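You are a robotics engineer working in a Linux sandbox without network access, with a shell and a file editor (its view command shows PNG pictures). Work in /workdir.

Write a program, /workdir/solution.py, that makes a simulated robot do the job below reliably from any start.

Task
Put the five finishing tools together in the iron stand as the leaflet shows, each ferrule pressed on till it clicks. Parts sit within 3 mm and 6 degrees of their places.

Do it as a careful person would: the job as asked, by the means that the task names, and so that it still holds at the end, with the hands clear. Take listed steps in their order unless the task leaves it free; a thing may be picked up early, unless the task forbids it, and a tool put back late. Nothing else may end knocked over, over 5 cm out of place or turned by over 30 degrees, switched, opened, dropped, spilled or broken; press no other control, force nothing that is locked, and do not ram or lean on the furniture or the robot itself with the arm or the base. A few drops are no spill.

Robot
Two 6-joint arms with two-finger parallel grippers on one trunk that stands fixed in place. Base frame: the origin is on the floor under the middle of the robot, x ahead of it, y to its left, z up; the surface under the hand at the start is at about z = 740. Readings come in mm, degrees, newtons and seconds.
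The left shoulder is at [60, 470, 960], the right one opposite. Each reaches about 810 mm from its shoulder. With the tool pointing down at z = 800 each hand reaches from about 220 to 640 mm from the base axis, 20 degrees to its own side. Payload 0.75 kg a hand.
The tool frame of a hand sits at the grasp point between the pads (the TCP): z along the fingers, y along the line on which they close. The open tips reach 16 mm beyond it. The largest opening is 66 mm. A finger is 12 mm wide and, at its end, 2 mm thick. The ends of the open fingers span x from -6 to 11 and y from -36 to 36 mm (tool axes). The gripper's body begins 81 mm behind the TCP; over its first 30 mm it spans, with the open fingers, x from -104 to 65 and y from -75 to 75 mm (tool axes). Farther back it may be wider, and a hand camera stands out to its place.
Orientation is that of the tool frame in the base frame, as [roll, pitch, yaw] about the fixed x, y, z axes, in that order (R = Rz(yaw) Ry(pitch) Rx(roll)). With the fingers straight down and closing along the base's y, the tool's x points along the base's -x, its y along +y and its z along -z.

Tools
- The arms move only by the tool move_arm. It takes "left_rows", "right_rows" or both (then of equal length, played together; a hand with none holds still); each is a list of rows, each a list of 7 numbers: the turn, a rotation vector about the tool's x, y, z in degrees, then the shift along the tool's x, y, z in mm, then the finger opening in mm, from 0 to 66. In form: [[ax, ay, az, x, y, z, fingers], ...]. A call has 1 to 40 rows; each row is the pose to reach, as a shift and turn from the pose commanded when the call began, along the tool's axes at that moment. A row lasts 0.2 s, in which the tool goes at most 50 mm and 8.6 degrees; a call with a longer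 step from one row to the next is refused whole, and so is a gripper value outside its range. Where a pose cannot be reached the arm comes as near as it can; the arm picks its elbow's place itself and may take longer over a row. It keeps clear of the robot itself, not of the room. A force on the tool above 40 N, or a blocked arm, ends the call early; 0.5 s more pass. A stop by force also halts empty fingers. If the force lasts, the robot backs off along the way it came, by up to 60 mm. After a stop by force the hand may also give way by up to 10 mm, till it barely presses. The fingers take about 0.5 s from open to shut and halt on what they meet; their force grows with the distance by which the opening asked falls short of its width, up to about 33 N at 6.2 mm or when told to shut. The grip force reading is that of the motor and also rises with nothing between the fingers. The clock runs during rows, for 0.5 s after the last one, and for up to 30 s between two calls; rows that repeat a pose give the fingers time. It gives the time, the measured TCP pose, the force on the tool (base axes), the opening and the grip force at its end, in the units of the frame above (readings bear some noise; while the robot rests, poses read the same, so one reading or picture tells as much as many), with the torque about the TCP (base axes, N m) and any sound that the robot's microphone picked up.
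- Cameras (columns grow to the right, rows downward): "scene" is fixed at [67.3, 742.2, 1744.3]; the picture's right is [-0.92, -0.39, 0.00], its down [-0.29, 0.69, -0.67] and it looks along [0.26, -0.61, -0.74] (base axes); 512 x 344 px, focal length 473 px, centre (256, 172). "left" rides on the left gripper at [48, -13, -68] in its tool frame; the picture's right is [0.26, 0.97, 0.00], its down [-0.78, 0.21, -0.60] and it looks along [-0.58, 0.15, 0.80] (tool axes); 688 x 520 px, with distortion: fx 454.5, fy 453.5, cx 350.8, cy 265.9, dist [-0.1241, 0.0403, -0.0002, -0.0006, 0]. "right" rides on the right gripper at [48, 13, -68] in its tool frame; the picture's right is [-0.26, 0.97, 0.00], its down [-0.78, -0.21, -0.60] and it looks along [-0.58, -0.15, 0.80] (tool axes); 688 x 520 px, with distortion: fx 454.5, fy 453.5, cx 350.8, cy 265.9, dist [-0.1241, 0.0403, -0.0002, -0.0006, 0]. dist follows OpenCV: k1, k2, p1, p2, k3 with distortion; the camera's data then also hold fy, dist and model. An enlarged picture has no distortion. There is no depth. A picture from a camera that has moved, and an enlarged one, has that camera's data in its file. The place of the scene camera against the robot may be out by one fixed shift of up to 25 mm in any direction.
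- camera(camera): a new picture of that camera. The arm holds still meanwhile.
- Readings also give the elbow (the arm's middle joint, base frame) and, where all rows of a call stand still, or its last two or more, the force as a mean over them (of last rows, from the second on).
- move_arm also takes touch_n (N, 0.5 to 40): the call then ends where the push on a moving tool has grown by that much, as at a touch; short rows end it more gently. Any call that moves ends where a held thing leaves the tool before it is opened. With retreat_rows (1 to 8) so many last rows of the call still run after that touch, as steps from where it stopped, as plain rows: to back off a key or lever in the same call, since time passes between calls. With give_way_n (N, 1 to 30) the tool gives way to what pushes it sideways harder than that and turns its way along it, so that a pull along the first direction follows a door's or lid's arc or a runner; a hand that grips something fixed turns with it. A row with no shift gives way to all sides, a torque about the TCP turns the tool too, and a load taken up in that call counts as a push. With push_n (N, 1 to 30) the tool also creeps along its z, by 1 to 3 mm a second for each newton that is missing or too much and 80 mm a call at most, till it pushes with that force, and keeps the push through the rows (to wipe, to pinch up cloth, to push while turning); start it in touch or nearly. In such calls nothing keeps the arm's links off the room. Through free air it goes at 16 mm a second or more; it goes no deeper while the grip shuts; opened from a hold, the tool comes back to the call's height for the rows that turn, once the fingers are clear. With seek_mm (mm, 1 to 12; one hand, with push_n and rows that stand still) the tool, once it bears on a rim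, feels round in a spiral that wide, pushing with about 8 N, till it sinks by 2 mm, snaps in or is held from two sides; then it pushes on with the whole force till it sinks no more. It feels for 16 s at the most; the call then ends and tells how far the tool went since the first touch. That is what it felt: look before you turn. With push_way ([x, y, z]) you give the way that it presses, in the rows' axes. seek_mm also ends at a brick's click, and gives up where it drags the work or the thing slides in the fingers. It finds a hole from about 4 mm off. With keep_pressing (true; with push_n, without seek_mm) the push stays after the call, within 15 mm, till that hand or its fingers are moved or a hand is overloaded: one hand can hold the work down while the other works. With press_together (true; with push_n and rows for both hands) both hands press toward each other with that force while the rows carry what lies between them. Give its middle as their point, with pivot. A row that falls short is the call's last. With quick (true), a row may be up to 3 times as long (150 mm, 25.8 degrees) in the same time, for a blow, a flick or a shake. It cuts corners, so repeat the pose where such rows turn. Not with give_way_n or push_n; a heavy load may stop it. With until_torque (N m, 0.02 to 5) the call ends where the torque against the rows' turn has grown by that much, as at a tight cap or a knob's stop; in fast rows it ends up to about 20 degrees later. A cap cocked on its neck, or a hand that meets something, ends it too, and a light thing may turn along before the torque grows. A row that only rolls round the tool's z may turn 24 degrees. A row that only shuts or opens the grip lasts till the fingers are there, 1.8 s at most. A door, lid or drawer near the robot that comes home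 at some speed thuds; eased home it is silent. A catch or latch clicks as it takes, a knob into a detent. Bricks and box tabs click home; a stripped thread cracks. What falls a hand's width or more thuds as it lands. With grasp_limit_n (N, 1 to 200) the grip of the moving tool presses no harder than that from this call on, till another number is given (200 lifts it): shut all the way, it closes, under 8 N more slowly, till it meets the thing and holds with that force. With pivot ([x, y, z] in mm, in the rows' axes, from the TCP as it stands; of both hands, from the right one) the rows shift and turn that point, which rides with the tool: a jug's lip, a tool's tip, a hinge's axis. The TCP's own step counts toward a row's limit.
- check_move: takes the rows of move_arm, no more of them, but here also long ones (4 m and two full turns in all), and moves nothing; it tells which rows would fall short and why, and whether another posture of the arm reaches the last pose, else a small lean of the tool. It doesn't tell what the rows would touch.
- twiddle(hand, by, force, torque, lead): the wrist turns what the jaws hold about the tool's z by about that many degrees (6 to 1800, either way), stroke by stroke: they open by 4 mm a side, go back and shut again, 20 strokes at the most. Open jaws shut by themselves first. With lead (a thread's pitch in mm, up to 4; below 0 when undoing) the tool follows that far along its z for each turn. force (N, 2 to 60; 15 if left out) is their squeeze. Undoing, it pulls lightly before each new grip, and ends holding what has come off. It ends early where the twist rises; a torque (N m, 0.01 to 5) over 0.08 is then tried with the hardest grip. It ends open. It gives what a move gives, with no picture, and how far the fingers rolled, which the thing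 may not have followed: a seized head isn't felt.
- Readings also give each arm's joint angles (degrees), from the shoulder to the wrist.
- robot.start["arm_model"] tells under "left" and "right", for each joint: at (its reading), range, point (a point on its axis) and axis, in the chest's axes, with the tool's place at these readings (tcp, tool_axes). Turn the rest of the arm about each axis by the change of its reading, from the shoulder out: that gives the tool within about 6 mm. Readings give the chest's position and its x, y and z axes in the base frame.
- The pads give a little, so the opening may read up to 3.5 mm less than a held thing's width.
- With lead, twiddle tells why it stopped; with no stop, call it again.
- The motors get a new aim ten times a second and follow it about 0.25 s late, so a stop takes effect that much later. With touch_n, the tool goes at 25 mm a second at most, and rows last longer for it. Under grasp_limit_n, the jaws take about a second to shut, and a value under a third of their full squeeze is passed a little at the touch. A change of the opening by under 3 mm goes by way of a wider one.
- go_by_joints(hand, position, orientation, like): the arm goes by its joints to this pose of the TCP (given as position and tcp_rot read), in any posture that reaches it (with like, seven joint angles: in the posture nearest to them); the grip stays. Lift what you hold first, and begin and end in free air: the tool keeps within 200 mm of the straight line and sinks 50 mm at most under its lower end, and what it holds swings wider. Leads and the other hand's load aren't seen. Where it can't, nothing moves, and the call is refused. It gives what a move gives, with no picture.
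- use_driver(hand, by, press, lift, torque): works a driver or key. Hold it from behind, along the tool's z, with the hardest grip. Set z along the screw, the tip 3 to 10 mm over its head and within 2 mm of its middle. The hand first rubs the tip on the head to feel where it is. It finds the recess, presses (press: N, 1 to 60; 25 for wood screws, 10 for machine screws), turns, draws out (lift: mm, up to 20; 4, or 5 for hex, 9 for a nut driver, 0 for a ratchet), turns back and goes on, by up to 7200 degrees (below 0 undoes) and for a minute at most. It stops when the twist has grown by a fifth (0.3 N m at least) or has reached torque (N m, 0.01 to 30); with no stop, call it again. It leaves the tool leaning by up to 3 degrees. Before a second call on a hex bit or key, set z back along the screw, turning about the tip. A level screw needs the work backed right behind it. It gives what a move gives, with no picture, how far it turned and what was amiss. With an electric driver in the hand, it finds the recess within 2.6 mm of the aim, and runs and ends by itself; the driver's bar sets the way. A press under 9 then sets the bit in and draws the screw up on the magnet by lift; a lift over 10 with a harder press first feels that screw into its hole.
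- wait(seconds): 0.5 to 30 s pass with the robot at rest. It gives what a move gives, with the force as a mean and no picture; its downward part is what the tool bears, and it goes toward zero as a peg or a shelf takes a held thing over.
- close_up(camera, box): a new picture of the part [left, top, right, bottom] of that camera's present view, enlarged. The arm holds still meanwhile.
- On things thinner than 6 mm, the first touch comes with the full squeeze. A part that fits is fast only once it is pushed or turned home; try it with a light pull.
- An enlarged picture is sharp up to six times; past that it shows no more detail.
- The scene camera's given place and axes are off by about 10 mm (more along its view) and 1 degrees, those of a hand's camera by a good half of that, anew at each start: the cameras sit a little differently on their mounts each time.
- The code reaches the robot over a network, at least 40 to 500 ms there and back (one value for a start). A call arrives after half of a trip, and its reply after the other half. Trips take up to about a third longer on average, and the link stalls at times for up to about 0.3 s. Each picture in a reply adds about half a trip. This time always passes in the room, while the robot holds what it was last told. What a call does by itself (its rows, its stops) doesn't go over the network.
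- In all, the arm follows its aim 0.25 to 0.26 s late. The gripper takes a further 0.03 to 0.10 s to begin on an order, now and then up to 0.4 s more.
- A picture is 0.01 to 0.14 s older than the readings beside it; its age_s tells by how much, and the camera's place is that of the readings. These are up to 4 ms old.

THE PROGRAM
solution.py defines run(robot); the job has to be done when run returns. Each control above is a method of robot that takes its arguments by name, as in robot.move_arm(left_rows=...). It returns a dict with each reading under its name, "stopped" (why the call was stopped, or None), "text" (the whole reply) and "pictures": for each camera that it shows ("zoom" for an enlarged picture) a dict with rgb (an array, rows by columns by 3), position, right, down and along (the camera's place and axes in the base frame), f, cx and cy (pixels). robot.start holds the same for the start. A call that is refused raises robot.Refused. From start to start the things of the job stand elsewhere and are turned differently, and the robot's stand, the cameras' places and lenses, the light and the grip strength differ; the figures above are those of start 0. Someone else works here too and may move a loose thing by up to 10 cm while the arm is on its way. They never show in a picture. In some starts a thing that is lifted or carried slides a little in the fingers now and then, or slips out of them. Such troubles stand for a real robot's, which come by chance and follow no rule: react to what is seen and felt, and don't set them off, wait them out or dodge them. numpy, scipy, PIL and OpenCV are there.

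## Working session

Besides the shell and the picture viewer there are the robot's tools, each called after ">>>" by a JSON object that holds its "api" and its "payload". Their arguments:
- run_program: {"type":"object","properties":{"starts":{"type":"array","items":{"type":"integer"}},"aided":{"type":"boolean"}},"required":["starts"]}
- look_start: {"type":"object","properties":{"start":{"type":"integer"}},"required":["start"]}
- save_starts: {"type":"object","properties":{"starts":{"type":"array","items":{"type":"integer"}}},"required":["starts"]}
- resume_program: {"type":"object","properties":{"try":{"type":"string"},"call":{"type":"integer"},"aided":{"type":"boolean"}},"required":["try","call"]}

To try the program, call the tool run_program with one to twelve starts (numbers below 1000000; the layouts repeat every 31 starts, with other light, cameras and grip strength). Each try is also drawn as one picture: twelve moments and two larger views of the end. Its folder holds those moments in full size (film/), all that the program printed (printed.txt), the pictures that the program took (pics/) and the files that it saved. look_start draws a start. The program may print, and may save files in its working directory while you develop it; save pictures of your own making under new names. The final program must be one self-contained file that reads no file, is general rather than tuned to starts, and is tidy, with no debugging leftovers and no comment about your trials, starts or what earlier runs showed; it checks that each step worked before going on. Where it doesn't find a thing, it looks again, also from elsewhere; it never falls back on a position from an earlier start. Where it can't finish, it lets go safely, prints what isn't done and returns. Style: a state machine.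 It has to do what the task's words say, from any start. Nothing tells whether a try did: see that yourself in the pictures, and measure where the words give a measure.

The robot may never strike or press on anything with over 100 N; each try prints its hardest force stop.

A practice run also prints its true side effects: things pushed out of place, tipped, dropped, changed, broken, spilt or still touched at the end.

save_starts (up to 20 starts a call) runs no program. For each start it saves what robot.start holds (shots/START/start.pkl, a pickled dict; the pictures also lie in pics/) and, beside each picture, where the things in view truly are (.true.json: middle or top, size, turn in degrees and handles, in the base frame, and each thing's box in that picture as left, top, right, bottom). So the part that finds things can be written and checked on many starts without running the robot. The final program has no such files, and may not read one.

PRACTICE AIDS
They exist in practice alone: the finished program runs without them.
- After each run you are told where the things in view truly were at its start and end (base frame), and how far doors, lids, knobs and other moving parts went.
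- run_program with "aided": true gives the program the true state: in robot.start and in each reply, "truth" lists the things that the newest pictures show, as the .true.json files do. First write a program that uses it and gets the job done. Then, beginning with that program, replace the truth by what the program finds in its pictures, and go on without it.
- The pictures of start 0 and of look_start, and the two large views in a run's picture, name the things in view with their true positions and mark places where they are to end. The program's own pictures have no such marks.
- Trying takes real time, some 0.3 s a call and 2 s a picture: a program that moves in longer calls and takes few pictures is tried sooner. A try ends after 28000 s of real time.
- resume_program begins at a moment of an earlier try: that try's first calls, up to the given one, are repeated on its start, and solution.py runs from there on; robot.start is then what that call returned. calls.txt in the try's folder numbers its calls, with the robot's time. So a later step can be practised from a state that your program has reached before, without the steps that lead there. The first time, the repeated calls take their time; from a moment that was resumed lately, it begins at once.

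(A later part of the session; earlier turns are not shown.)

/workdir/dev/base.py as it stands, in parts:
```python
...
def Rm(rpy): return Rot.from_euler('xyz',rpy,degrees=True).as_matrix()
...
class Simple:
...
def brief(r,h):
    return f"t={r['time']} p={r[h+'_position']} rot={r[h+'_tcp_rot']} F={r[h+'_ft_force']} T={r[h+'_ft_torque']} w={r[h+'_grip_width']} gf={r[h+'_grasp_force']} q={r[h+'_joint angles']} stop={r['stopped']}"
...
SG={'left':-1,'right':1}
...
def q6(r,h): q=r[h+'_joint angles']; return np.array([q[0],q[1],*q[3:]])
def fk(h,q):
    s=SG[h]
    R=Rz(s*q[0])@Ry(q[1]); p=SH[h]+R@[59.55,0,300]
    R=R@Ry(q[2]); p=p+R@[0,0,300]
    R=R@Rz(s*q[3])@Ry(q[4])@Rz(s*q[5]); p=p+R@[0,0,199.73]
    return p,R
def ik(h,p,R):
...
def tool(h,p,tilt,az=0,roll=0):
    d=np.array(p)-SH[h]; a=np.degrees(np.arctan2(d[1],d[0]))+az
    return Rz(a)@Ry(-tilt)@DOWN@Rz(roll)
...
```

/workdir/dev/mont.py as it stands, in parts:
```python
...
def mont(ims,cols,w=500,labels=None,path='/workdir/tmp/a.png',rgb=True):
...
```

View /workdir/start0/pics/000_scene.png

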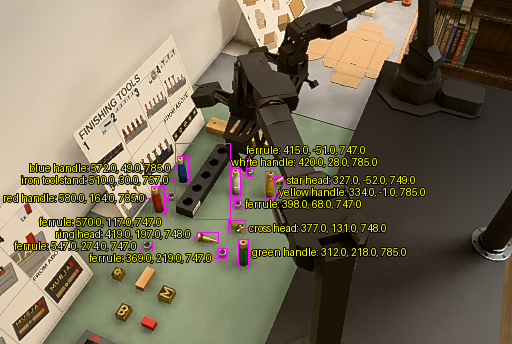

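```bash
cd /workdir; ls start0/pics runs/005_start0 runs/005_start0/pics runs/006_start0 runs/006_start0/film; cat dev/mont.py; cat solution.py; python3 -c "
import pickle
L=pickle.load(open('dev/layouts.pkl','rb'))
for o in L[0]: print(o)
"
```

```text
runs/005_start0:
calls.txt
film
film.png
out.pkl
pics
printed.txt
solution.py

runs/005_start0/pics:
000_left.json
000_left.png
000_right.json
000_right.png
000_scene.json
000_scene.png
003_left.json
003_left.png
004_zoom.json
004_zoom.png
005_zoom.json
005_zoom.png
006_zoom.json
006_zoom.png
009_left.json
009_left.png
010_zoom.json
010_zoom.png
011_zoom.json
011_zoom.png
012_zoom.json
012_zoom.png
014_left.json
014_left.png
015_zoom.json
015_zoom.png
016_zoom.json
016_zoom.png
017_zoom.json
017_zoom.png
020_left.json
020_left.png
021_zoom.json
021_zoom.png
022_zoom.json
022_zoom.png
025_right.json
025_right.png
026_zoom.json
026_zoom.png
027_zoom.json
027_zoom.png
028_zoom.json
028_zoom.png
031_right.json
031_right.png
032_zoom.json
032_zoom.png
033_zoom.json
033_zoom.png
034_zoom.json
034_zoom.png
036_right.json
036_right.png
037_zoom.json
037_zoom.png
038_zoom.json
038_zoom.png
041_right.json
041_right.png
042_zoom.json
042_zoom.png
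047_left.json
047_left.png
049_left.json
049_left.png
051_left.json
051_left.png
054_left.json
054_left.png
056_left.json
056_left.png

runs/006_start0:
calls.txt
film
film.png
out.pkl
pics
printed.txt
solution.py

runs/006_start0/film:
00_0s.png
01_19s.png
02_30s.png
03_51s.png
04_70s.png
05_80s.png
06_96s.png
07_108s.png
08_127s.png
09_150s.png
10_169s.png
11_191s.png

start0/pics:
000_left.json
000_left.png
000_right.json
000_right.png
000_scene.json
000_scene.png
import cv2,numpy as np
def mont(ims,cols,w=500,labels=None,path='/workdir/tmp/a.png',rgb=True):
    h=int(w*3/4); out=[]
    for i,a in enumerate(ims):
        if a.ndim==2: a=np.dstack([a]*3)
        s=min(w/a.shape[1],h/a.shape[0]); b=cv2.resize(np.ascontiguousarray(a),None,fx=s,fy=s,interpolation=cv2.INTER_AREA if s<1 else cv2.INTER_CUBIC)
        c=np.zeros((h,w,3),np.uint8); c[:b.shape[0],:b.shape[1]]=b[:h,:w,::-1] if rgb else b[:h,:w]
        if labels: cv2.putText(c,str(labels[i]),(4,16),0,0.5,(255,0,255),1,cv2.LINE_AA)
        out.append(c)
    while len(out)%cols: out.append(out[0]*0)
    cv2.imwrite(path,np.vstack([np.hstack(out[i:i+cols]) for i in range(0,len(out),cols)]))
import sys; sys.path.insert(0,'/workdir/dev')
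from base import *
def run(robot):
    S=Simple(robot); out=[]
    def snap(tag,h,r,box=None):
        c=robot.camera(camera=h) if box is None else robot.close_up(camera=h,box=box)
        out.append((tag,h,r,c)); return c
    for h,o in (('left','right'),('right','left')):
        home=[250,400*(1 if o=='left' else -1),1050]
        S.go(o,home,tool(o,home,0))
        p=[520,30*-SG[h]+30,930]; R=tool(h,p,40,az=-25*SG[h])
        S.go(h,[p[0]-100,p[1]-100*SG[h],1000],R)
        for g in (66,44,24,10,0):
            r=S.go(h,p,R,g=g,hold=4); snap('f%d'%g,h,r)
            if g in(24,0): snap('z%d'%g,h,r,[220,80,480,275])
        S.go(h,[p[0]-100,p[1]-100*SG[h],1000],R,g=66)
    S.go('right',[330,-250,1000],tool('right',[330,-250,0],0))
    r=S.go('left',[350,130,1030],Rz(-90)@Ry(-50)@DOWN,hold=2)
    for roll in (-90,-45,0,45,90,135):
        r=S.go('right',[380,-170,950],DOWN@Rz(roll),hold=2)
        snap('G%d'%roll,'left',r,[150,110,550,410])
    pickle.dump(out,open('out.pkl','wb'))
{'name': 'iron tool stand', 'centre': [510.0, 30.0, 757.0], 'size': [250.0, 48.0, 34.0], 'yaw': -90.0, 'tilt': 0, 'foot_top_z': [740.0, 774.0], 'box': [406, 205, 706, 293]}
{'name': 'red handle', 'centre': [580.0, 164.0, 785.0], 'size': [24.0, 24.0, 90.0], 'yaw': -111.0, 'tilt': 0, 'foot_top_z': [740.0, 830.0]}
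{'name': 'star head', 'centre': [327.0, -52.0, 749.0], 'size': [27.0, 26.0, 51.0], 'yaw': -35.0, 'tilt': 79, 'foot_top_z': [731.0, 767.0], 'box': [410, -14, 490, 17]}
{'name': 'yellow handle', 'centre': [334.0, -1.0, 785.0], 'size': [24.0, 24.0, 90.0], 'yaw': -89.0, 'tilt': 0, 'foot_top_z': [740.0, 830.0], 'box': [519, -11, 625, 39]}
{'name': 'ring head', 'centre': [419.0, 197.0, 748.0], 'size': [25.0, 25.0, 51.0], 'yaw': 107.0, 'tilt': 78, 'foot_top_z': [728.0, 768.0]}
{'name': 'green handle', 'centre': [312.0, 218.0, 785.0], 'size': [24.0, 24.0, 90.0], 'yaw': -180.0, 'tilt': 0, 'foot_top_z': [740.0, 830.0]}
{'name': 'bar head', 'centre': [287.0, -138.0, 746.0], 'size': [32.0, 13.0, 51.0], 'yaw': 52.0, 'tilt': 90, 'foot_top_z': [740.0, 753.0], 'box': [283, -14, 308, -4]}
{'name': 'blue handle', 'centre': [572.0, 49.0, 785.0], 'size': [24.0, 24.0, 90.0], 'yaw': 55.0, 'tilt': 0, 'foot_top_z': [740.0, 830.0], 'box': [557, 274, 623, 366]}
{'name': 'cross head', 'centre': [377.0, 131.0, 748.0], 'size': [26.0, 26.0, 51.0], 'yaw': -113.0, 'tilt': 77, 'foot_top_z': [730.0, 767.0], 'box': [706, 72, 711, 80]}
{'name': 'white handle', 'centre': [420.0, 28.0, 785.0], 'size': [24.0, 24.0, 90.0], 'yaw': 95.0, 'tilt': 0, 'foot_top_z': [740.0, 830.0], 'box': [568, 107, 583, 109]}
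{'name': 'triangle head', 'centre': [342.0, -215.0, 750.0], 'size': [26.0, 23.0, 51.0], 'yaw': 169.0, 'tilt': 87, 'foot_top_z': [737.0, 763.0], 'box': [158, 39, 243, 82]}
{'name': 'ferrule', 'centre': [398.0, 68.0, 747.0], 'size': [20.0, 19.0, 14.0], 'yaw': 90.0, 'tilt': 0, 'foot_top_z': [740.0, 753.0], 'box': [617, 68, 658, 106]}
{'name': 'ferrule', 'centre': [570.0, 117.0, 747.0], 'size': [20.0, 19.0, 14.0], 'yaw': -118.0, 'tilt': 0, 'foot_top_z': [740.0, 753.0]}
{'name': 'ferrule', 'centre': [547.0, 274.0, 747.0], 'size': [20.0, 19.0, 14.0], 'yaw': 27.0, 'tilt': 0, 'foot_top_z': [740.0, 753.0]}
{'name': 'ferrule', 'centre': [369.0, 219.0, 747.0], 'size': [20.0, 19.0, 14.0], 'yaw': -4.0, 'tilt': 0, 'foot_top_z': [740.0, 753.0]}
{'name': 'ferrule', 'centre': [415.0, -51.0, 747.0], 'size': [20.0, 19.0, 14.0], 'yaw': -62.0, 'tilt': 0, 'foot_top_z': [740.0, 753.0], 'box': [445, 114, 478, 148]}
```

```bash
cd /workdir; python3 -c "
import sys; sys.path.insert(0,'dev')
from mont import *
import glob
fs=['runs/005_start0/pics/%s.png'%n for n in ['003_left','009_left','014_left','025_right','004_zoom','010_zoom']]
mont([cv2.imread(f) for f in fs],3,w=660,rgb=False)
"; cat runs/006_start0/solution.py
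```

```text
import sys; sys.path.insert(0,'/workdir/dev')
from base import *
def run(robot):
    S=Simple(robot); out=[]; moves=[]
    rng=np.random.default_rng(1)
    st=[np.array(o['centre']) for o in robot.start['truth'] if 'stand' in o['name']][0]
    def go(h,p,R,tag,pic=True,hold=2):
        r=S.go(h,p,R,hold=hold); moves.append((tag,h,np.array(p),R,r))
        if pic: out.append((tag,h,r,robot.camera(camera=h)))
    for h,o in (('left','right'),('right','left')):
        home=[250,400*(1 if o=='left' else -1),1050]
        S.go(o,home,tool(o,home,0))
        n=0
        while n<12:
            P=st+[rng.uniform(-60,30),rng.uniform(-80,80),0]
            roll=rng.choice([0,0,0,60,-60,120,-120]); tilt=rng.uniform(-10,35)
            p,R=look(h,P,rng.uniform(220,400),tilt,rng.uniform(-30,30),roll); q=ik(h,p,R)
            if q is None or p[2]<900 or p[0]>st[0]-10 or q[2]<25 or q[4]<20 or abs(q[5])>150 or p[1]*SG[h]>100: continue
            p0,R0=S.cmd[h]; ok=True
            for k in np.linspace(0,1,10):
                qq=ik(h,p0+(p-p0)*k,R0@Rot.from_rotvec(Rot.from_matrix(R0.T@R).as_rotvec()*k).as_matrix())
                if qq is None or qq[4]<15 or abs(qq[5])>160: ok=False
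            if not ok: continue
            go(h,p,R,'big'); n+=1
        p,R=look(h,st+[0,-40*SG[h],0],240,12); 
        go(h,p+[0,0,40],R,'small',False)
        go(h,p,R,'small')
        for d in ([15,0,0],[0,0,0],[-15,0,0],[0,0,0],[0,15,0],[0,0,0],[0,-15,0],[0,0,0],[0,0,-15],[0,0,0]):
            go(h,p+d,R,'small',not any(d))
        for ax in (Rx,Ry,Rz):
            for a in (5,0,-5,0): go(h,p,R@ax(a),'small',a==0 and h=='left')
        for ax in range(3):
            for k in list(range(0,6))+list(range(6,-6,-1))+list(range(-6,1)):
                if h=='left': go(h,p+np.eye(3)[ax]*k*0.8,R,'creep',False,0)
    pickle.dump((out,moves),open('out.pkl','wb'))
```

View /workdir/tmp/a.png

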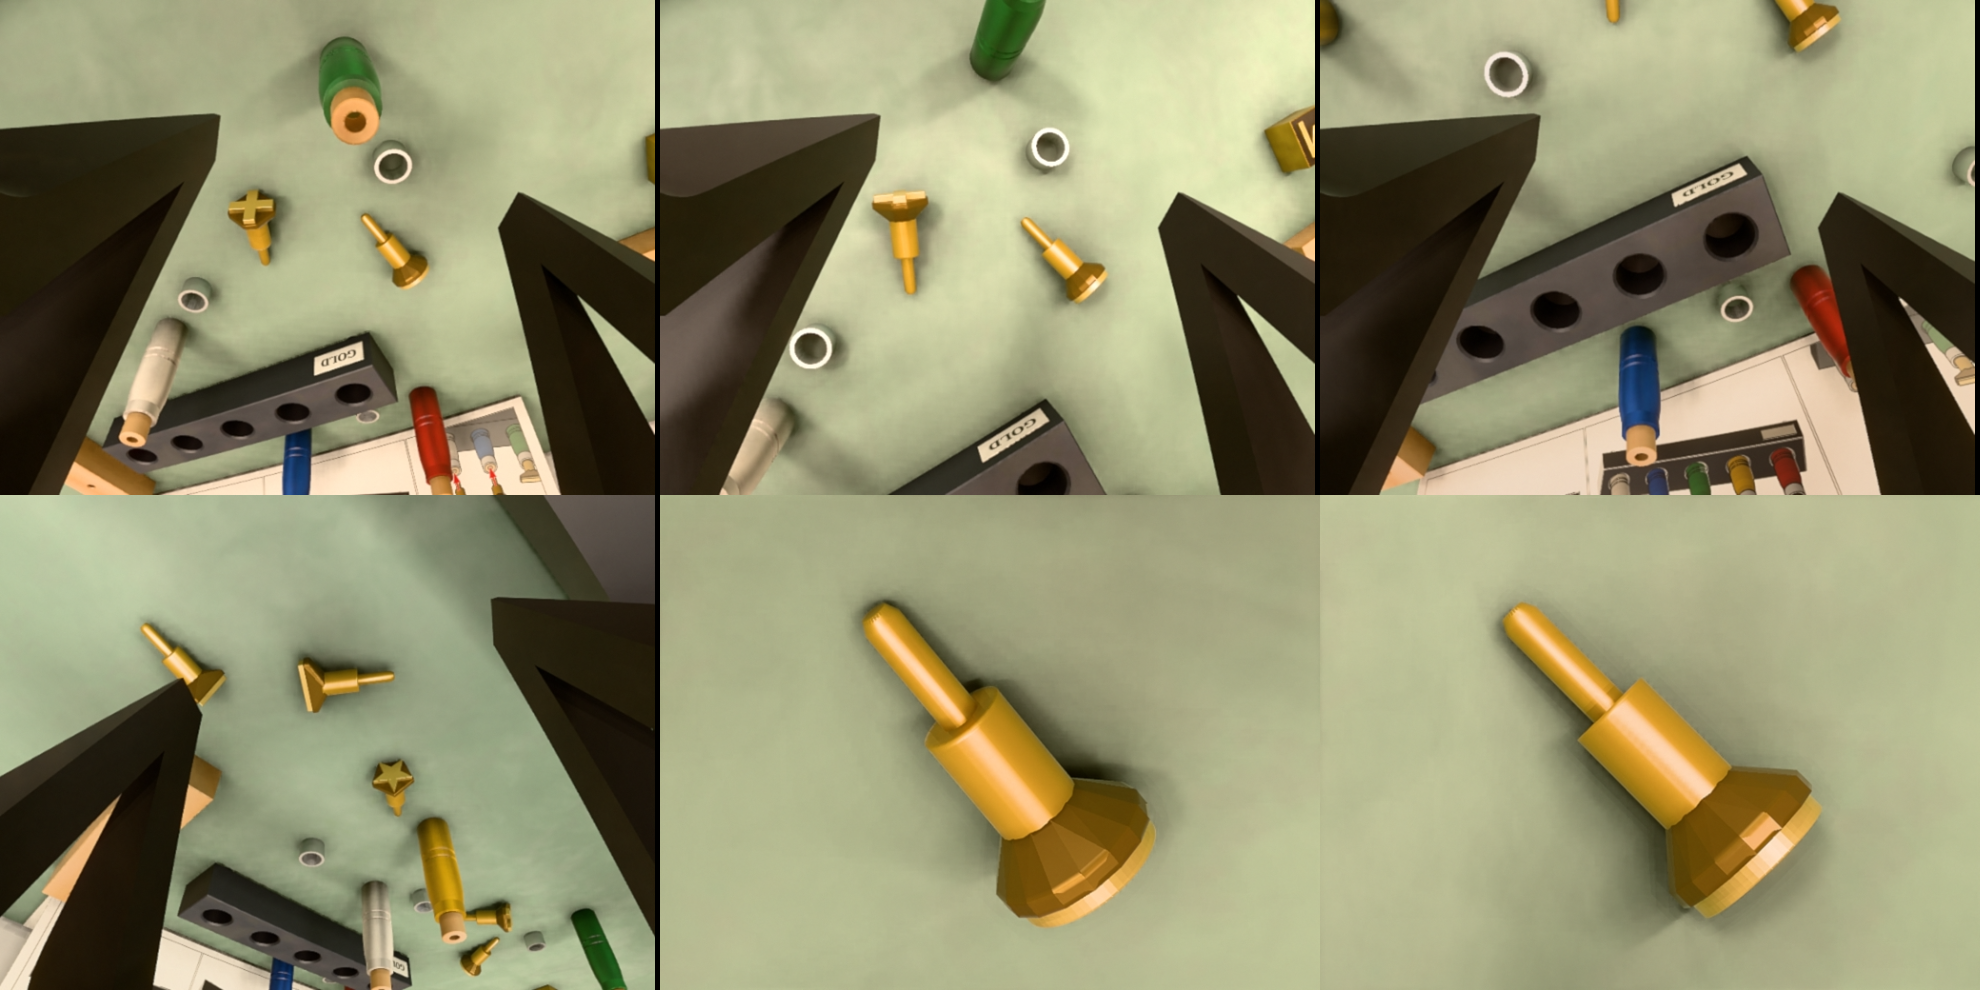

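```bash
cd /workdir; cat > tmp/stiff.py <<'E'
import sys; sys.path.insert(0,'/workdir/dev')
from base import *
np.set_printoptions(precision=2,suppress=True,linewidth=200,sign=' ')
def J(h,q):
    p,R=fk(h,q); out=[]
    for i in range(6):
        d=np.zeros(6); d[i]=1e-3; p2,R2=fk(h,q+d)
        out.append(np.r_[(p2-p)/1000,Rot.from_matrix(R2@R.T).as_rotvec()]/np.radians(1e-3))
    return np.array(out).T
for s in (0,7,18):
    out,moves=pickle.load(open(f'runs/006_start{s}/out.pkl','rb'))
    for hh in('left','right'):
        E=[];T=[];Q=[];D=[];pq=None
        for tag,h,p,R,r in moves:
            if h!=hh: continue
            u=ik(h,p,R); q=ik(h,r[h+'_position'],Rm(r[h+'_tcp_rot']))
            tau=J(h,q).T@np.r_[r[h+'_ft_force'],r[h+'_ft_torque']]
            E.append(q-u);T.append(tau);Q.append(q);D.append(q-pq if pq is not None else q*0); pq=q
            if s==0 and tag=='big': print(h,q.round(0),D[-1].round(0),E[-1],tau)
        E=np.array(E);T=np.array(T)
        print(s,hh,[np.polyfit(np.radians(E[:,i]),T[:,i],1).round(2).tolist() for i in range(6)],[np.corrcoef(E[:,i],T[:,i])[0,1].round(2) for i in range(6)])
print(moves[3][4]['text'])
E
OMP_NUM_THREADS=1 python3 tmp/stiff.py
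```

```text
left [  56.   22.   80.    3.   50.  114.] [ 0.  0.  0.  0.  0.  0.] [-0.04 -0.27  0.2  -0.16  0.75 -0.12] [-0.37  1.06  3.85 -0.19  2.49 -0.06]
left [  59.   30.   58.    0.   70.  119.] [  3.   8. -23.  -3.  20.   5.] [-0.25 -0.5   0.49 -0.19  0.1  -0.22] [ 0.05  1.84  4.84  0.03  3.51 -0.06]
left [ 45.  37.  60.  -1.  85. -32.] [ -14.    7.    2.   -1.   15. -151.] [ 0.31  0.46 -1.14  0.05  0.63  0.46] [ 0.67 -1.84 -2.22  0.35 -1.07  0.11]
left [  59.   48.   31.    6.   78.  106.] [ 14.  11. -29.   7.  -7. 138.] [ 0.06  1.01 -2.1  -0.3   1.69 -0.1 ] [ 0.98  2.22  3.99  0.2   3.78 -0.11]
left [ 49.  30.  77.   3.  64.  44.] [-10. -18.  46.  -3. -14. -62.] [-0.11  0.89 -0.32  0.04  0.36 -0.09] [ 0.21 -0.   -3.8   0.17 -2.88  0.11]
left [54. 31. 76. -1. 69. 10.] [  5.   1.  -1.  -4.   6. -34.] [-0.16 -0.2   0.21 -0.21  0.16  0.4 ] [-0.51  1.43  4.15  0.03  2.58  0.17]
left [54. 14. 90. -1. 73.  8.] [  0. -17.  15.   0.   4.  -1.] [-0.04  1.16 -0.95 -0.13  0.48  0.38] [ 0.11  0.34 -1.23 -0.01 -1.13  0.05]
left [ 49.  -3. 126.  -5.  39.  13.] [ -5. -17.  35.  -4. -34.   4.] [-0.13  0.55 -1.06  0.43  0.8  -0.88] [ 0.31  0.14 -2.43  0.05 -1.33 -0.02]
left [65. 40. 47. -1. 91. 73.] [ 16.  43. -79.   4.  51.  60.] [-0.04  0.18  0.06 -0.3   0.16 -0.24] [-0.44  1.93  4.92 -0.25  4.07 -0.11]
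left [59. 16. 90. -2. 68. 16.] [ -5. -24.  43.  -1. -23. -56.] [ 0.34  0.95 -0.55 -0.27  0.46  0.69] [ 0.15  0.17 -3.2   0.02 -2.35  0.07]
left [ 61.  40.  46. -15.  65. 148.] [  1.  24. -44. -13.  -3. 132.] [-0.2  -0.24  0.58 -0.18  0.07 -0.11] [-0.88  0.6   2.93  0.01  2.82 -0.07]
left [ 44.  26.  85.   1.  68. -27.] [ -17.  -14.   40.   16.    3. -175.] [ 0.31  1.11 -0.55  0.18 -0.03  0.36] [ 0.29 -0.12 -3.62  0.29 -2.55  0.13]
0 left [[48.29, -0.02], [-6.45, 0.25], [237.76, 1.0], [-5.29, 0.02], [-56.72, 0.61], [7.31, -0.02]] [np.float64(0.49), np.float64(-0.06), np.float64(0.73), np.float64(-0.15), np.float64(-0.13), np.float64(0.67)]
right [59. 14. 87. -1. 73. 14.] [ 0.  0.  0. -0.  0.  0.] [ 0.14 -0.24  0.03 -0.13  0.31  0.57] [-0.54  0.9   3.6  -0.    2.17  0.16]
right [ 43.  15.  93.   1.  52. -63.] [-15.   1.   6.   3. -21. -77.] [ 0.07 -0.49  0.17  0.15  0.05  0.22] [ 0.37 -0.42  1.    0.14  0.87  0.08]
right [ 57.   6. 107.  -4.  52.  14.] [14. -9. 13. -6. -0. 77.] [-0.21  0.79 -0.5  -0.34 -0.22  0.09] [-0.34  0.45 -2.65 -0.19 -1.97 -0.04]
right [61. 48. 40. -8. 80. 94.] [  3.  41. -67.  -4.  28.  80.] [-0.37  0.49 -1.21  0.04  0.93 -0.39] [-1.42  1.91  4.12 -0.25  3.68 -0.07]
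right [ 50.  41.  59.   1.  79. -21.] [ -11.   -6.   19.    9.   -1. -114.] [ 0.08  1.15 -0.31  0.18 -0.21  0.22] [ 0.53  0.35 -2.77  0.28 -2.79  0.07]
right [ 41.  26.  68.   2.  85. -34.] [ -9. -15.   9.   1.   6. -13.] [-0.01  0.73  0.14  0.19 -0.28  0.33] [ 0.23 -0.1  -3.21  0.12 -2.79  0.11]
right [ 48.   9.  90.   0.  82. -14.] [  8. -17.  22.  -2.  -2.  20.] [-0.25  0.16  0.88  0.23 -0.72 -0.45] [-0.4  -0.09 -3.32 -0.18 -2.42 -0.08]
right [ 41.  22.  90.   3.  58. -15.] [ -7.  14.   1.   3. -25.  -2.] [-0.05 -0.43  0.45  0.3  -0.06 -0.38] [ 0.37  0.39  2.53 -0.    1.71 -0.02]
right [ 41.  50.  38.   0.  91. -71.] [ -0.  28. -53.  -3.  33. -56.] [-0.02  0.61 -1.45  0.12  0.79  0.34] [-0.22  2.35  4.32 -0.    3.65  0.11]
right [45. 35. 69.  0. 73. -1.] [  5. -15.  31.  -0. -18.  70.] [-0.3   1.56 -1.3   0.21  0.61 -0.34] [-0.19 -0.22 -3.72 -0.17 -3.04 -0.15]
right [ 47.  11. 107.  12.  42. -30.] [  1. -24.  38.  12. -31. -29.] [-0.29  0.82 -0.69 -0.37  0.34  0.49] [-0.47  0.63 -2.59  0.04 -1.7   0.06]
right [ 53.  49.  35.  -0.  97. -17.] [  6.  37. -72. -13.  55.  13.] [ 0.01 -0.98  1.84 -0.08 -0.95  0.19] [ 0.06  2.61  4.74 -0.06  4.16 -0.06]
0 right [[73.19, -0.0], [3.46, 0.47], [110.12, 0.26], [-0.87, -0.01], [9.05, -0.02], [10.62, 0.0]] [np.float64(0.52), np.float64(0.04), np.float64(0.42), np.float64(-0.02), np.float64(0.03), np.float64(0.79)]
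7 left [[63.13, -0.07], [13.65, 0.16], [239.77, 0.79], [-4.16, 0.01], [-47.24, 0.3], [10.42, -0.03]] [np.float64(0.58), np.float64(0.13), np.float64(0.71), np.float64(-0.09), np.float64(-0.11), np.float64(0.75)]
7 right [[50.28, -0.04], [3.92, 0.35], [125.09, 0.69], [-0.56, 0.01], [45.11, -0.21], [15.46, 0.01]] [np.float64(0.46), np.float64(0.04), np.float64(0.38), np.float64(-0.01), np.float64(0.12), np.float64(0.87)]
18 left [[64.04, -0.01], [8.43, 0.23], [314.99, -0.34], [-29.19, 0.06], [-13.36, 0.1], [12.7, 0.02]] [np.float64(0.62), np.float64(0.07), np.float64(0.83), np.float64(-0.37), np.float64(-0.03), np.float64(0.86)]
18 right [[62.37, -0.03], [0.95, 0.43], [282.06, 1.5], [-3.05, -0.0], [-111.26, 0.71], [12.14, 0.01]] [np.float64(0.5), np.float64(0.01), np.float64(0.68), np.float64(-0.06), np.float64(-0.18), np.float64(0.74)]
time: 16.9
left_position: [371.3, -82.1, 990.9]
left_tcp_rot: [-158.9, -11.6, -135.8]
left_ft_force: [-11.0, 18.4, -5.9]
left_mean force: [-11.2, 18.67, -5.2]
left_ft_torque: [-0.11, -0.05, -0.1]
left_grip_width: 65.9
left_grasp_force: 0.0
left_joint angles: [58.7, 46.8, 0.0, 33.4, 6.0, 76.6, 104.9]
left_elbow: [196.1, 247.3, 1122.5]
right_position: [251.3, -399.1, 1051.0]
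right_tcp_rot: [179.2, 0.2, -159.9]
right_ft_force: [2.8, 2.3, 1.5]
right_mean force: [3.76, 2.23, 1.49]
right_ft_torque: [-0.03, -0.08, -0.05]
right_grip_width: 65.9
right_grasp_force: 0.1
right_joint angles: [19.5, -29.7, 0.0, 119.6, 0.8, 90.0, -0.6]
right_elbow: [-30.2, -504.5, 1250.5]
left joints allow a turn about the tool's z of: [280.0, -70.0]
chest position: [0.1, 0.0, 960.1]
chest axes: [[1.0, 0.0, 0.0], [0.0, 1.0, 0.0], [0.0, 0.0, 1.0]]
```

```bash
cd /workdir; cat > tmp/stiff.py <<'E'
import sys; sys.path.insert(0,'/workdir/dev')
from base import *
np.set_printoptions(precision=2,suppress=True,linewidth=200,sign=' ')
def J(h,q):
    p,R=fk(h,q); out=[]
    for i in range(6):
        d=np.zeros(6); d[i]=1e-3; p2,R2=fk(h,q+d)
        out.append(np.r_[(p2-p)/1000,Rot.from_matrix(R2@R.T).as_rotvec()]/np.radians(1e-3))
    return np.array(out).T
for s in (0,7,18):
    out,moves=pickle.load(open(f'runs/006_start{s}/out.pkl','rb'))
    for hh in('left','right'):
        E=[];T=[];Q=[];D=[];pq=None;G=[]
        for tag,h,p,R,r in moves:
            if h!=hh: continue
            u=ik(h,p,R); q=q6(r,h); pp,RR=fk(h,q)
            G.append(np.r_[r[h+'_position']-pp,Rot.from_matrix(Rm(r[h+'_tcp_rot'])@RR.T).as_rotvec(degrees=True)])
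            F=np.array(r.get(h+'_mean force',r[h+'_ft_force']))
            tau=J(h,q).T@np.r_[F,r[h+'_ft_torque']]
            E.append(q-u);T.append(tau);Q.append(q);D.append(q-pq if pq is not None else q*0); pq=q
            if s==0 and tag=='big': print(h,q.round(0),D[-1].round(0),E[-1],tau,G[-1])
        E=np.array(E);T=np.array(T)
        print(s,hh,[np.polyfit(np.radians(E[:,i]),T[:,i],1).round(2).tolist() for i in range(6)],np.array([np.corrcoef(E[:,i],T[:,i])[0,1].round(2) for i in range(6)]))
        print(np.mean(G,0),np.std(G,0))
E
OMP_NUM_THREADS=1 python3 tmp/stiff.py
```

```text
left [  56.   22.   80.    3.   50.  114.] [ 0.  0.  0.  0.  0.  0.] [-0.05 -0.19  0.18 -0.08  0.76 -0.26] [-0.28  1.15  3.96 -0.17  2.53 -0.06] [ 0.02  0.11  0.63 -0.05 -0.04  0.09]
left [  59.   30.   58.    0.   70.  119.] [  3.   8. -23.  -3.  20.   5.] [-0.24 -0.48  0.45 -0.18  0.13 -0.36] [-0.12  1.34  3.9  -0.02  2.89 -0.06] [ 0.11  0.1   0.   -0.04  0.03  0.14]
left [ 45.  37.  60.  -1.  85. -32.] [ -14.    7.    2.   -1.   15. -151.] [ 0.33  0.5  -1.27  0.06  0.71  0.37] [ 0.14 -1.59 -2.32  0.14 -1.29  0.11] [ 0.02  0.33 -0.29  0.02 -0.01  0.11]
left [  59.   48.   31.    6.   78.  105.] [ 14.  11. -28.   7.  -7. 138.] [ 0.08  0.83 -1.83 -0.25  1.51 -0.25] [ 0.42  2.46  4.39  0.02  4.12 -0.11] [ 0.38  0.08 -0.49  0.08  0.06  0.15]
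left [ 49.  30.  77.   3.  64.  44.] [-10. -17.  46.  -3. -14. -62.] [-0.12  0.95 -0.44  0.03  0.49 -0.07] [ 0.04 -0.15 -3.88  0.12 -2.89  0.11] [-0.15  0.   -0.02 -0.06 -0.04 -0.02]
left [54. 31. 76. -1. 70. 10.] [  5.   0.  -1.  -4.   6. -34.] [-0.18 -0.17  0.26 -0.19  0.2   0.39] [-0.29  1.26  4.14  0.11  2.64  0.17] [ 0.16 -0.36  0.48 -0.08 -0.08 -0.01]
left [54. 14. 90. -0. 73.  8.] [  0. -17.  14.   0.   4.  -2.] [-0.04  1.19 -1.01 -0.03  0.57  0.22] [-0.04  0.03 -2.56 -0.08 -1.94  0.05] [ 0.3   0.22 -0.14  0.01 -0.09  0.14]
left [ 49.  -3. 126.  -4.  40.  12.] [ -5. -17.  35.  -4. -34.   4.] [-0.19  0.6  -1.05  0.51  0.82 -1.03] [ 0.18  0.28 -2.31  0.01 -1.3  -0.02] [-0.01 -0.26  0.4  -0.05 -0.07  0.04]
left [65. 40. 47. -1. 91. 73.] [ 16.  43. -79.   4.  51.  60.] [-0.08  0.09  0.1  -0.26  0.18 -0.22] [-0.24  1.76  4.04 -0.18  3.23 -0.11] [-0.09 -0.31 -0.56  0.03 -0.03 -0.06]
left [60. 16. 90. -2. 68. 16.] [ -5. -24.  43.  -2. -23. -56.] [ 0.37  0.97 -0.56 -0.3   0.48  0.62] [ 0.31 -0.16 -3.51  0.08 -2.42  0.07] [ 0.12  0.06  0.09 -0.05  0.02  0.11]
left [ 61.  40.  46. -15.  65. 148.] [  1.  24. -44. -13.  -2. 132.] [-0.19 -0.17  0.46 -0.11  0.15 -0.2 ] [-1.07  1.76  4.08  0.07  3.45 -0.07] [ 0.2   0.26  0.12 -0.03 -0.04  0.07]
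left [ 44.  26.  85.   1.  68. -27.] [ -17.  -14.   40.   16.    2. -175.] [ 0.33  1.07 -0.49  0.17  0.    0.29] [ 0.15 -0.09 -3.8   0.24 -2.69  0.13] [ 0.35 -0.22 -0.02 -0.05 -0.03  0.09]
0 left [[50.13, -0.03], [-9.17, 0.27], [253.32, 1.14], [-5.96, 0.01], [-85.2, 0.85], [7.16, -0.01]] [ 0.53 -0.08  0.76 -0.17 -0.19  0.65]
[ 0.1   0.02  0.01 -0.05 -0.02  0.07] [ 0.24  0.25  0.3   0.05  0.05  0.05]
right [59. 14. 88. -1. 73. 14.] [ 0.  0.  0. -0.  0.  0.] [ 0.16 -0.24  0.05 -0.15  0.41  0.55] [-0.15  0.73  3.04  0.16  1.84  0.16] [ 0.34  0.31  0.2   0.12 -0.05 -0.05]
right [ 44.  15.  93.   1.  52. -63.] [-15.   1.   6.   3. -21. -77.] [ 0.13 -0.44  0.05  0.05  0.12  0.21] [ 0.28 -0.93  0.12  0.11  0.46  0.08] [-0.11 -0.42 -0.26  0.06  0.07 -0.1 ]
right [ 57.   6. 107.  -4.  52.  14.] [14. -9. 14. -6. -0. 77.] [-0.21  0.84 -0.51 -0.3  -0.21 -0.03] [-0.26  0.11 -2.91 -0.17 -2.01 -0.04] [ 0.1  -0.11  0.3   0.04 -0.03 -0.11]
right [61. 48. 40. -8. 80. 94.] [  3.  41. -67.  -4.  28.  80.] [-0.34  0.49 -1.26  0.14  0.97 -0.47] [-0.9   1.96  4.19 -0.08  3.73 -0.07] [ 0.52 -0.34 -0.3  -0.04 -0.07 -0.1 ]
right [ 50.  42.  59.   1.  79. -21.] [ -11.   -6.   19.    9.   -1. -114.] [ 0.12  1.21 -0.39  0.16 -0.13  0.24] [ 0.1  -0.09 -3.13  0.13 -2.9   0.07] [ 0.22 -0.18  0.16  0.06 -0.02 -0.03]
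right [ 41.  26.  68.   2.  85. -34.] [ -9. -16.   9.   1.   6. -13.] [ 0.03  0.68  0.21  0.18 -0.3   0.32] [-0.09 -0.39 -3.62 -0.   -2.98  0.11] [ 0.37 -0.09 -0.06  0.01  0.   -0.05]
right [ 48.   9.  90.   0.  82. -14.] [  8. -17.  22.  -2.  -2.  20.] [-0.24  0.15  0.91  0.23 -0.69 -0.52] [-0.14 -0.09 -2.97 -0.05 -2.16 -0.08] [ 0.2   0.14  0.07  0.04 -0.03 -0.09]
right [ 41.  22.  90.   3.  58. -15.] [ -7.  14.   1.   3. -24.  -2.] [-0.04 -0.48  0.41  0.38  0.07 -0.46] [ 0.35  0.48  2.7  -0.01  1.79 -0.02] [ 0.31 -0.11 -0.6  -0.02 -0.06 -0.06]
right [ 41.  50.  38.   0.  91. -71.] [ -0.  28. -52.  -3.  33. -56.] [-0.05  0.55 -1.42  0.16  0.76  0.29] [-0.08  1.18  2.91  0.05  2.69  0.11] [-0.16  0.12 -0.42 -0.07  0.02 -0.03]
right [46. 35. 69.  0. 73. -1.] [  5. -15.  32.  -0. -18.  70.] [-0.26  1.6  -1.27  0.24  0.63 -0.32] [-0.14 -0.51 -4.04 -0.15 -3.17 -0.15] [ 0.54 -0.12  0.55  0.05 -0.09 -0.02]
right [ 47.  11. 107.  12.  42. -30.] [  1. -24.  38.  12. -31. -29.] [-0.24  0.89 -0.8  -0.47  0.44  0.56] [-0.63  0.47 -2.56 -0.01 -1.64  0.06] [ 0.07 -0.27  0.13  0.1  -0.02 -0.05]
right [ 53.  49.  35.  -0.  97. -17.] [  6.  37. -72. -12.  55.  13.] [ 0.06 -0.89  1.69 -0.1  -0.83  0.07] [-0.12  1.52  3.37 -0.13  3.18 -0.06] [ 0.27 -0.2   0.05  0.06 -0.01 -0.16]
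0 right [[64.5, -0.01], [1.68, 0.43], [108.59, 0.31], [-2.33, -0.0], [22.68, -0.1], [10.3, 0.01]] [ 0.74  0.02  0.42 -0.08  0.07  0.79]
[-0.    0.03 -0.07  0.04 -0.02 -0.04] [ 0.28  0.25  0.35  0.05  0.05  0.05]
7 left [[64.21, -0.05], [15.66, 0.16], [226.61, 0.87], [-8.91, -0.01], [-42.98, 0.34], [10.91, -0.02]] [ 0.64  0.16  0.71 -0.21 -0.11  0.77]
[ 0.09 -0.02 -0.05 -0.03 -0.03  0.04] [ 0.24  0.24  0.3   0.05  0.05  0.05]
7 right [[46.68, -0.06], [6.75, 0.36], [92.19, 0.56], [-7.63, 0.04], [53.3, -0.38], [15.53, 0.02]] [ 0.6   0.09  0.31 -0.14  0.16  0.89]
[-0.01  0.09 -0.05  0.04 -0.03 -0.04] [ 0.24  0.26  0.27  0.05  0.05  0.04]
18 left [[60.56, 0.01], [8.8, 0.23], [312.0, -0.15], [-32.82, 0.07], [-45.78, 0.18], [12.48, 0.04]] [ 0.63  0.08  0.85 -0.42 -0.09  0.86]
[-0.02 -0.03 -0.02 -0.03 -0.03  0.05] [ 0.22  0.24  0.32  0.05  0.05  0.04]
18 right [[59.12, -0.03], [4.25, 0.43], [298.78, 1.71], [-0.05, -0.01], [-171.73, 1.16], [12.04, 0.02]] [ 0.66  0.05  0.75 -0.   -0.26  0.76]
[-0.1   0.12 -0.03  0.03 -0.01 -0.03] [ 0.28  0.28  0.31  0.05  0.05  0.05]
```

```bash
cd /workdir; cat > tmp/stiff2.py <<'E'
import sys; sys.path.insert(0,'/workdir/dev')
from base import *
from scipy.optimize import least_squares
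np.set_printoptions(precision=2,suppress=True,linewidth=200,sign=' ')
for s in (0,7,18):
    out,moves=pickle.load(open(f'runs/006_start{s}/out.pkl','rb'))
    for hh in('left','right'):
        M=[m for m in moves if m[1]==hh and m[0]!='creep']
        Q=np.array([q6(m[4],hh) for m in M])
        # direction at the end of the path
        D=[]
        for a,b in zip(M[:-1],M[1:]):
            k=.9; q=ik(hh,a[2]+(b[2]-a[2])*k,a[3]@Rot.from_rotvec(Rot.from_matrix(a[3].T@b[3]).as_rotvec()*k).as_matrix())
            D.append(ik(hh,b[2],b[3])-q)
        D=np.array(D); M=M[1:]; Q=Q[1:]; ok=abs(D)>.15
        def E(x):
            X=Rot.from_rotvec(x[3:6],degrees=True).as_matrix(); c=np.array([320,0,1000.])
            return Q-np.array([ik(hh,X@(m[2]-c)+c+x[:3],X@m[3]) for m in M])
        f=lambda x: np.r_[((E(x)-x[6:12]+x[12:18]*np.sign(D))*ok).ravel(),x[:6]*.003]
        r=least_squares(f,np.zeros(18),loss='soft_l1',f_scale=.1); x=r.x
        res=r.fun[:-6].reshape(-1,6)
        print(s,hh,'X',x[:6],'mid',x[6:12],'half',x[12:18],'res',np.sqrt((res**2).sum(0)/ok.sum(0)))
        if s==0:
            for i in range(11): print('   ',Q[i].round(0),D[i],E(x)[i])
E
OMP_NUM_THREADS=1 python3 tmp/stiff2.py
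```

```text
0 left X [ 0.06  0.06 14.97 -0.95 -0.86 -0.46] mid [ 0.01  1.52  0.75 -0.11 -0.42  0.49] half [ 0.17  0.66  0.53  0.03  0.12  0.32] res [ 0.13  0.26  0.33  0.13  0.29  0.2 ]
    [  59.   30.   58.    0.   70.  119.] [ 0.28  1.15 -2.81 -0.18  2.26  0.43] [-0.3   0.42  1.67 -0.1  -0.74  0.08]
    [ 45.  37.  60.  -1.  85. -32.] [ -0.45  -0.31   2.23  -3.07  -1.28 -13.7 ] [ 0.35  1.32  0.18  0.01 -0.26  0.88]
    [  59.   48.   31.    6.   78.  105.] [ 2.34  2.46 -5.42 -3.12  0.16 15.45] [-0.    1.14  0.6  -0.14 -0.01  0.02]
    [ 49.  30.  77.   3.  64.  44.] [-0.91 -1.02  3.21 -1.09 -1.26 -5.66] [-0.08  2.03  0.55 -0.02 -0.33  0.41]
    [54. 31. 76. -1. 70. 10.] [ 0.54  0.14 -0.1  -0.51  0.46 -3.32] [-0.16  0.97  1.13 -0.1  -0.54  0.85]
    [54. 14. 90. -0. 73.  8.] [-0.   -1.74  1.23  0.02  0.59 -0.14] [ 0.05  2.31 -0.15  0.07 -0.14  0.76]
    [ 49.  -3. 126.  -4.  40.  12.] [-0.56 -1.24  3.16 -0.64 -3.36  0.72] [ 0.19  1.91 -0.34  0.07  0.14  0.16]
    [65. 40. 47. -1. 91. 73.] [  0.68   6.88 -13.34   1.16   7.51   5.21] [-0.19  1.    1.3   0.1  -0.7   0.17]
    [60. 16. 90. -2. 68. 16.] [-0.79 -2.01  3.3   0.11 -1.8  -6.  ] [ 0.41  2.16  0.17 -0.12 -0.18  1.11]
    [ 61.  40.  46. -15.  65. 148.] [  0.89   5.54 -10.24  -3.49   4.69  13.97] [-0.27  0.61  1.92 -0.15 -0.71  0.51]
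    [ 44.  26.  85.   1.  68. -27.] [ -0.12  -0.87   3.35  -4.    -0.37 -13.75] [ 0.41  2.13  0.53  0.05 -0.81  0.86]
0 right X [ 1.18  1.98 10.81  1.39 -0.79 -0.29] mid [-0.07  1.15  0.42 -0.3   0.37 -0.26] half [ 0.18  0.74  0.4   0.12  0.19  0.26] res [ 0.11  0.36  0.67  0.21  0.4   0.22]
    [ 44.  15.  93.   1.  52. -63.] [-1.82  0.52  0.08  1.64 -1.84 -8.79] [ 0.13  0.37  0.27 -0.39  0.62  0.07]
    [ 57.   6. 107.  -4.  52.  14.] [ 1.53 -0.85  1.08 -0.29  0.13  7.72] [-0.33  1.54 -0.21 -0.21  0.34 -0.53]
    [61. 48. 40. -8. 80. 94.] [  0.15   6.49 -11.8   -0.04   5.77   7.14] [-0.33  0.79  0.35  0.21  0.61 -0.7 ]
    [ 50.  42.  59.   1.  79. -21.] [ -0.76   0.03   0.56  -0.48   0.91 -10.89] [ 0.14  1.87  0.44 -0.13 -0.05  0.02]
    [ 41.  26.  68.   2.  85. -34.] [-0.98 -1.19  0.2   0.1   0.95 -1.37] [ 0.14  1.6   0.34 -0.36  0.16  0.18]
    [ 48.   9.  90.   0.  82. -14.] [ 0.9  -1.49  1.7  -0.11  0.12  2.22] [-0.22  1.06  0.97 -0.11 -0.11 -0.76]
    [ 41.  22.  90.   3.  58. -15.] [-0.62  1.68 -0.35  0.4  -2.32 -0.21] [-0.06  0.29  0.73 -0.18  0.48 -0.54]
    [ 41.  50.  38.   0.  91. -71.] [ 0.09  4.03 -7.87 -0.55  4.49 -5.57] [ 0.02  1.13 -0.48 -0.36  0.75  0.04]
    [46. 35. 69.  0. 73. -1.] [ 0.59 -1.19  2.29 -0.18 -1.3   7.21] [-0.24  2.35 -0.72 -0.15  0.87 -0.5 ]
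    [ 47.  11. 107.  12.  42. -30.] [ 0.02 -1.9   3.01  2.17 -2.4  -4.  ] [-0.33  1.61 -0.51 -0.93  1.02  0.51]
    [ 53.  49.  35.  -0.  97. -17.] [  0.39   7.4  -14.32  -0.69   9.1    0.39] [ 0.1  -0.61  3.35 -0.32 -1.19 -0.21]
7 left X [ 0.94 -1.67  8.61 -0.83 -1.28 -0.16] mid [-0.15  0.98  0.45  0.25  0.41 -0.07] half [ 0.22  0.73  0.45  0.24  0.16  0.4 ] res [ 0.09  0.35  0.43  0.16  0.27  0.17]
7 right X [ 2.06  3.66  9.13  1.52 -0.75 -0.33] mid [-0.08  0.88  0.69 -0.27  0.8  -0.36] half [ 0.13  0.74  0.43  0.07  0.08  0.4 ] res [ 0.14  0.37  0.63  0.16  0.45  0.16]
18 left X [ 0.16 -0.03  6.54 -0.12 -1.03 -0.65] mid [-0.13  0.68  0.75  0.73 -0.23  0.38] half [ 0.31  0.66  0.44  0.06  0.08  0.42] res [ 0.17  0.27  0.17  0.14  0.17  0.19]
18 right X [ 0.28  0.51  8.57  0.66 -0.54  0.23] mid [-0.04  1.04  0.4  -0.01  0.02  0.14] half [ 0.17  0.76  0.52  0.06  0.13  0.24] res [ 0.12  0.21  0.19  0.12  0.19  0.17]
```

```bash
cd /workdir
cat > solution.py <<'E'
import sys; sys.path.insert(0,'/workdir/dev')
from base import *
def run(robot):
    S=Simple(robot); moves=[]
    rng=np.random.default_rng(1)
    def rpy(R): return Rot.from_matrix(R).as_euler('xyz',degrees=True).tolist()
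    def sync(h,p,R):
        r=robot.go_by_joints(hand=h,position=[float(x) for x in p],orientation=rpy(R)); S.cmd[h]=(np.array(p,float),R); moves.append(('sync',h,np.array(p,float),R,r)); return r
    def go(h,p,R,tag,**kw):
        r=S.go(h,p,R,**kw); moves.append((tag,h,np.array(p,float),R,r)); return r
    for h in ('left','right'):
        home=[300,-330*SG[h],1050]
        r=sync(h,home,tool(h,home,0)); print(brief(r,h))
    for h in ('left','right'):
        home=[300,-330*SG[h],1050]
        n=0
        while n<14:
            p=np.array([rng.uniform(250,560),-SG[h]*rng.uniform(-60,330),rng.uniform(900,1000)])
            R=tool(h,p,rng.uniform(0,50),rng.uniform(-25,25),rng.uniform(-60,60)); q=ik(h,p,R)
            if q is None or q[2]<28 or q[4]<20 or abs(q[3])>70 or abs(q[5])>150: continue
            n+=1
            if n%4==0: sync(h,p,R)
            else: go(h,p,R,'big')
            sg=rng.choice([-1,1],6)
            for k in (1,-1):
                pp,RR=fk(h,q+sg*k*2); go(h,pp,RR,'dir')
        sync(h,home,tool(h,home,0))
    h='right'; p=np.array([420,-260,800.]); R=tool(h,p,20)
    go(h,p+[0,0,150],R,'big',g=0); go(h,p,R,'big')
    for dz in (-20,-30,-35,-40,-45,-50,-55,-60,-70,-80,-70,-60,-50,-40,-30,0):
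        r=go(h,p+[0,0,dz],R,'press',step=5,hold=2); print(dz,r[h+'_position'],r[h+'_mean force'],r['stopped'])
        if r['stopped']: break
    sync(h,p,R)
    r=go(h,p+[0,0,-80],R,'touch',step=4,touch_n=8); print(r['text'][:400])
    r=robot.move_arm(right_rows=[[0,0,0,0,0,0,0]]*3); print(brief(r,h))
    r=robot.move_arm(right_rows=[[0,0,0,0,0,-30,0]]); print(brief(r,h))
    r=robot.move_arm(right_rows=[[0,0,0,0,0,-30,0]]); print(brief(r,h))
    print(robot.check_move(right_rows=[[0,0,0,0,0,600,0]])['text'])
    pickle.dump(moves,open('out.pkl','wb'))
E
```

```text
(no output)
```

>>> {"api": "run_program", "payload": {"starts": [0]}}

```text
start 0: the program crashed; ended at 127 s after 97 calls; force stops 1, the hardest at 49 N; side effects: none; picture: runs/008_start0/film.png
truly, at the start (base frame, mm): iron tool stand middle [510.0, 30.0, 757.0], turned -90.0 degrees; red handle middle [580.0, 164.0, 785.0], turned -111.0 degrees; star head middle [327.0, -52.0, 749.0], turned -35.0 degrees; yellow handle middle [334.0, -1.0, 785.0], turned -89.0 degrees; ring head middle [419.0, 197.0, 748.0], turned 107.0 degrees; green handle middle [312.0, 218.0, 785.0], turned -180.0 degrees; bar head middle [287.0, -138.0, 746.0], turned 52.0 degrees; blue handle middle [572.0, 49.0, 785.0], turned 55.0 degrees; cross head middle [377.0, 131.0, 748.0], turned -113.0 degrees; white handle middle [420.0, 28.0, 785.0], turned 95.0 degrees; triangle head middle [342.0, -215.0, 750.0], turned 169.0 degrees; ferrule middle [398.0, 68.0, 747.0], turned 90.0 degrees; ferrule middle [570.0, 117.0, 747.0], turned -118.0 degrees; ferrule middle [547.0, 274.0, 747.0], turned 27.0 degrees; ferrule middle [369.0, 219.0, 747.0], turned -4.0 degrees; ferrule middle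 [415.0, -51.0, 747.0], turned -62.0 degrees
truly, at the end (base frame, mm): iron tool stand middle [510.0, 30.0, 757.0], turned -90.0 degrees; red handle middle [580.0, 164.0, 785.0], turned -111.0 degrees; star head middle [327.0, -52.0, 749.0], turned -35.0 degrees; yellow handle middle [334.0, -1.0, 785.0], turned -89.0 degrees; ring head middle [419.0, 197.0, 748.0], turned 107.0 degrees; green handle middle [312.0, 218.0, 785.0], turned -180.0 degrees; bar head middle [287.0, -138.0, 746.0], turned 52.0 degrees; blue handle middle [572.0, 49.0, 785.0], turned 55.0 degrees; cross head middle [377.0, 131.0, 748.0], turned -113.0 degrees; white handle middle [420.0, 28.0, 785.0], turned 95.0 degrees; triangle head middle [342.0, -215.0, 750.0], turned 169.0 degrees; ferrule middle [398.0, 68.0, 747.0], turned 90.0 degrees; ferrule middle [570.0, 117.0, 747.0], turned -118.0 degrees; ferrule middle [547.0, 274.0, 747.0], turned 27.0 degrees; ferrule middle [369.0, 219.0, 747.0], turned -4.0 degrees; ferrule middle [415.0, -51.0, 747.0], turned -62.0 degrees
t=1.4 p=[300.2, 328.2, 1045.3] rot=[179.9, -1.0, 149.8] F=[7.2, -5.5, 4.0] T=[0.04, 0.04, 0.08] w=66.0 gf=0.1 q=[30.7, -14.4, 0.0, 108.3, -0.1, 87.1, 0.4] stop=None
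t=2.9 p=[301.2, -328.0, 1044.8] rot=[-180.0, -0.9, -150.1] F=[5.9, 4.9, 2.9] T=[-0.05, -0.14, -0.09] w=66.1 gf=0.0 q=[30.5, -14.3, 0.0, 108.3, 0.0, 86.9, 0.5] stop=None
-20 [417.7, -261.5, 777.6] [1.58, 0.03, 3.79] None
-30 [416.8, -261.8, 766.8] [0.08, -0.29, 4.05] None
-35 [415.9, -262.3, 760.1] [-3.0, -2.29, 3.73] None
-40 [416.3, -262.0, 757.1] [-2.27, -2.08, 5.91] None
-45 [416.5, -262.0, 756.9] [-7.56, -5.52, 20.81] None
-50 [416.6, -261.9, 756.8] [-12.42, -8.27, 31.77] None
Traceback (most recent call last):
  File "solution.py", line 31, in run
    r=go(h,p+[0,0,dz],R,'press',step=5,hold=2); print(dz,r[h+'_position'],r[h+'_mean force'],r['stopped'])
                                                                          ~^^^^^^^^^^^^^^^^^
KeyError: 'right_mean force'
```

```bash
cd /workdir; python3 - <<'E'
s=open('solution.py').read()
s=s.replace("(-20,-30,-35,-40,-45,-50,-55,-60,-70,-80,-70,-60,-50,-40,-30,0)","(-20,-30,-35,-38,-40,-42,-44,-46,-48,-46,-44,-42,-40,-38,-35,-30,0)")
s=s.replace("    h='right'; p=","    pickle.dump(moves,open('out.pkl','wb'))\n    h='right'; p=")
s=s.replace("r[h+'_mean force']","r.get(h+'_mean force')")
open('solution.py','w').write(s)
E
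```

```text
(no output)
```

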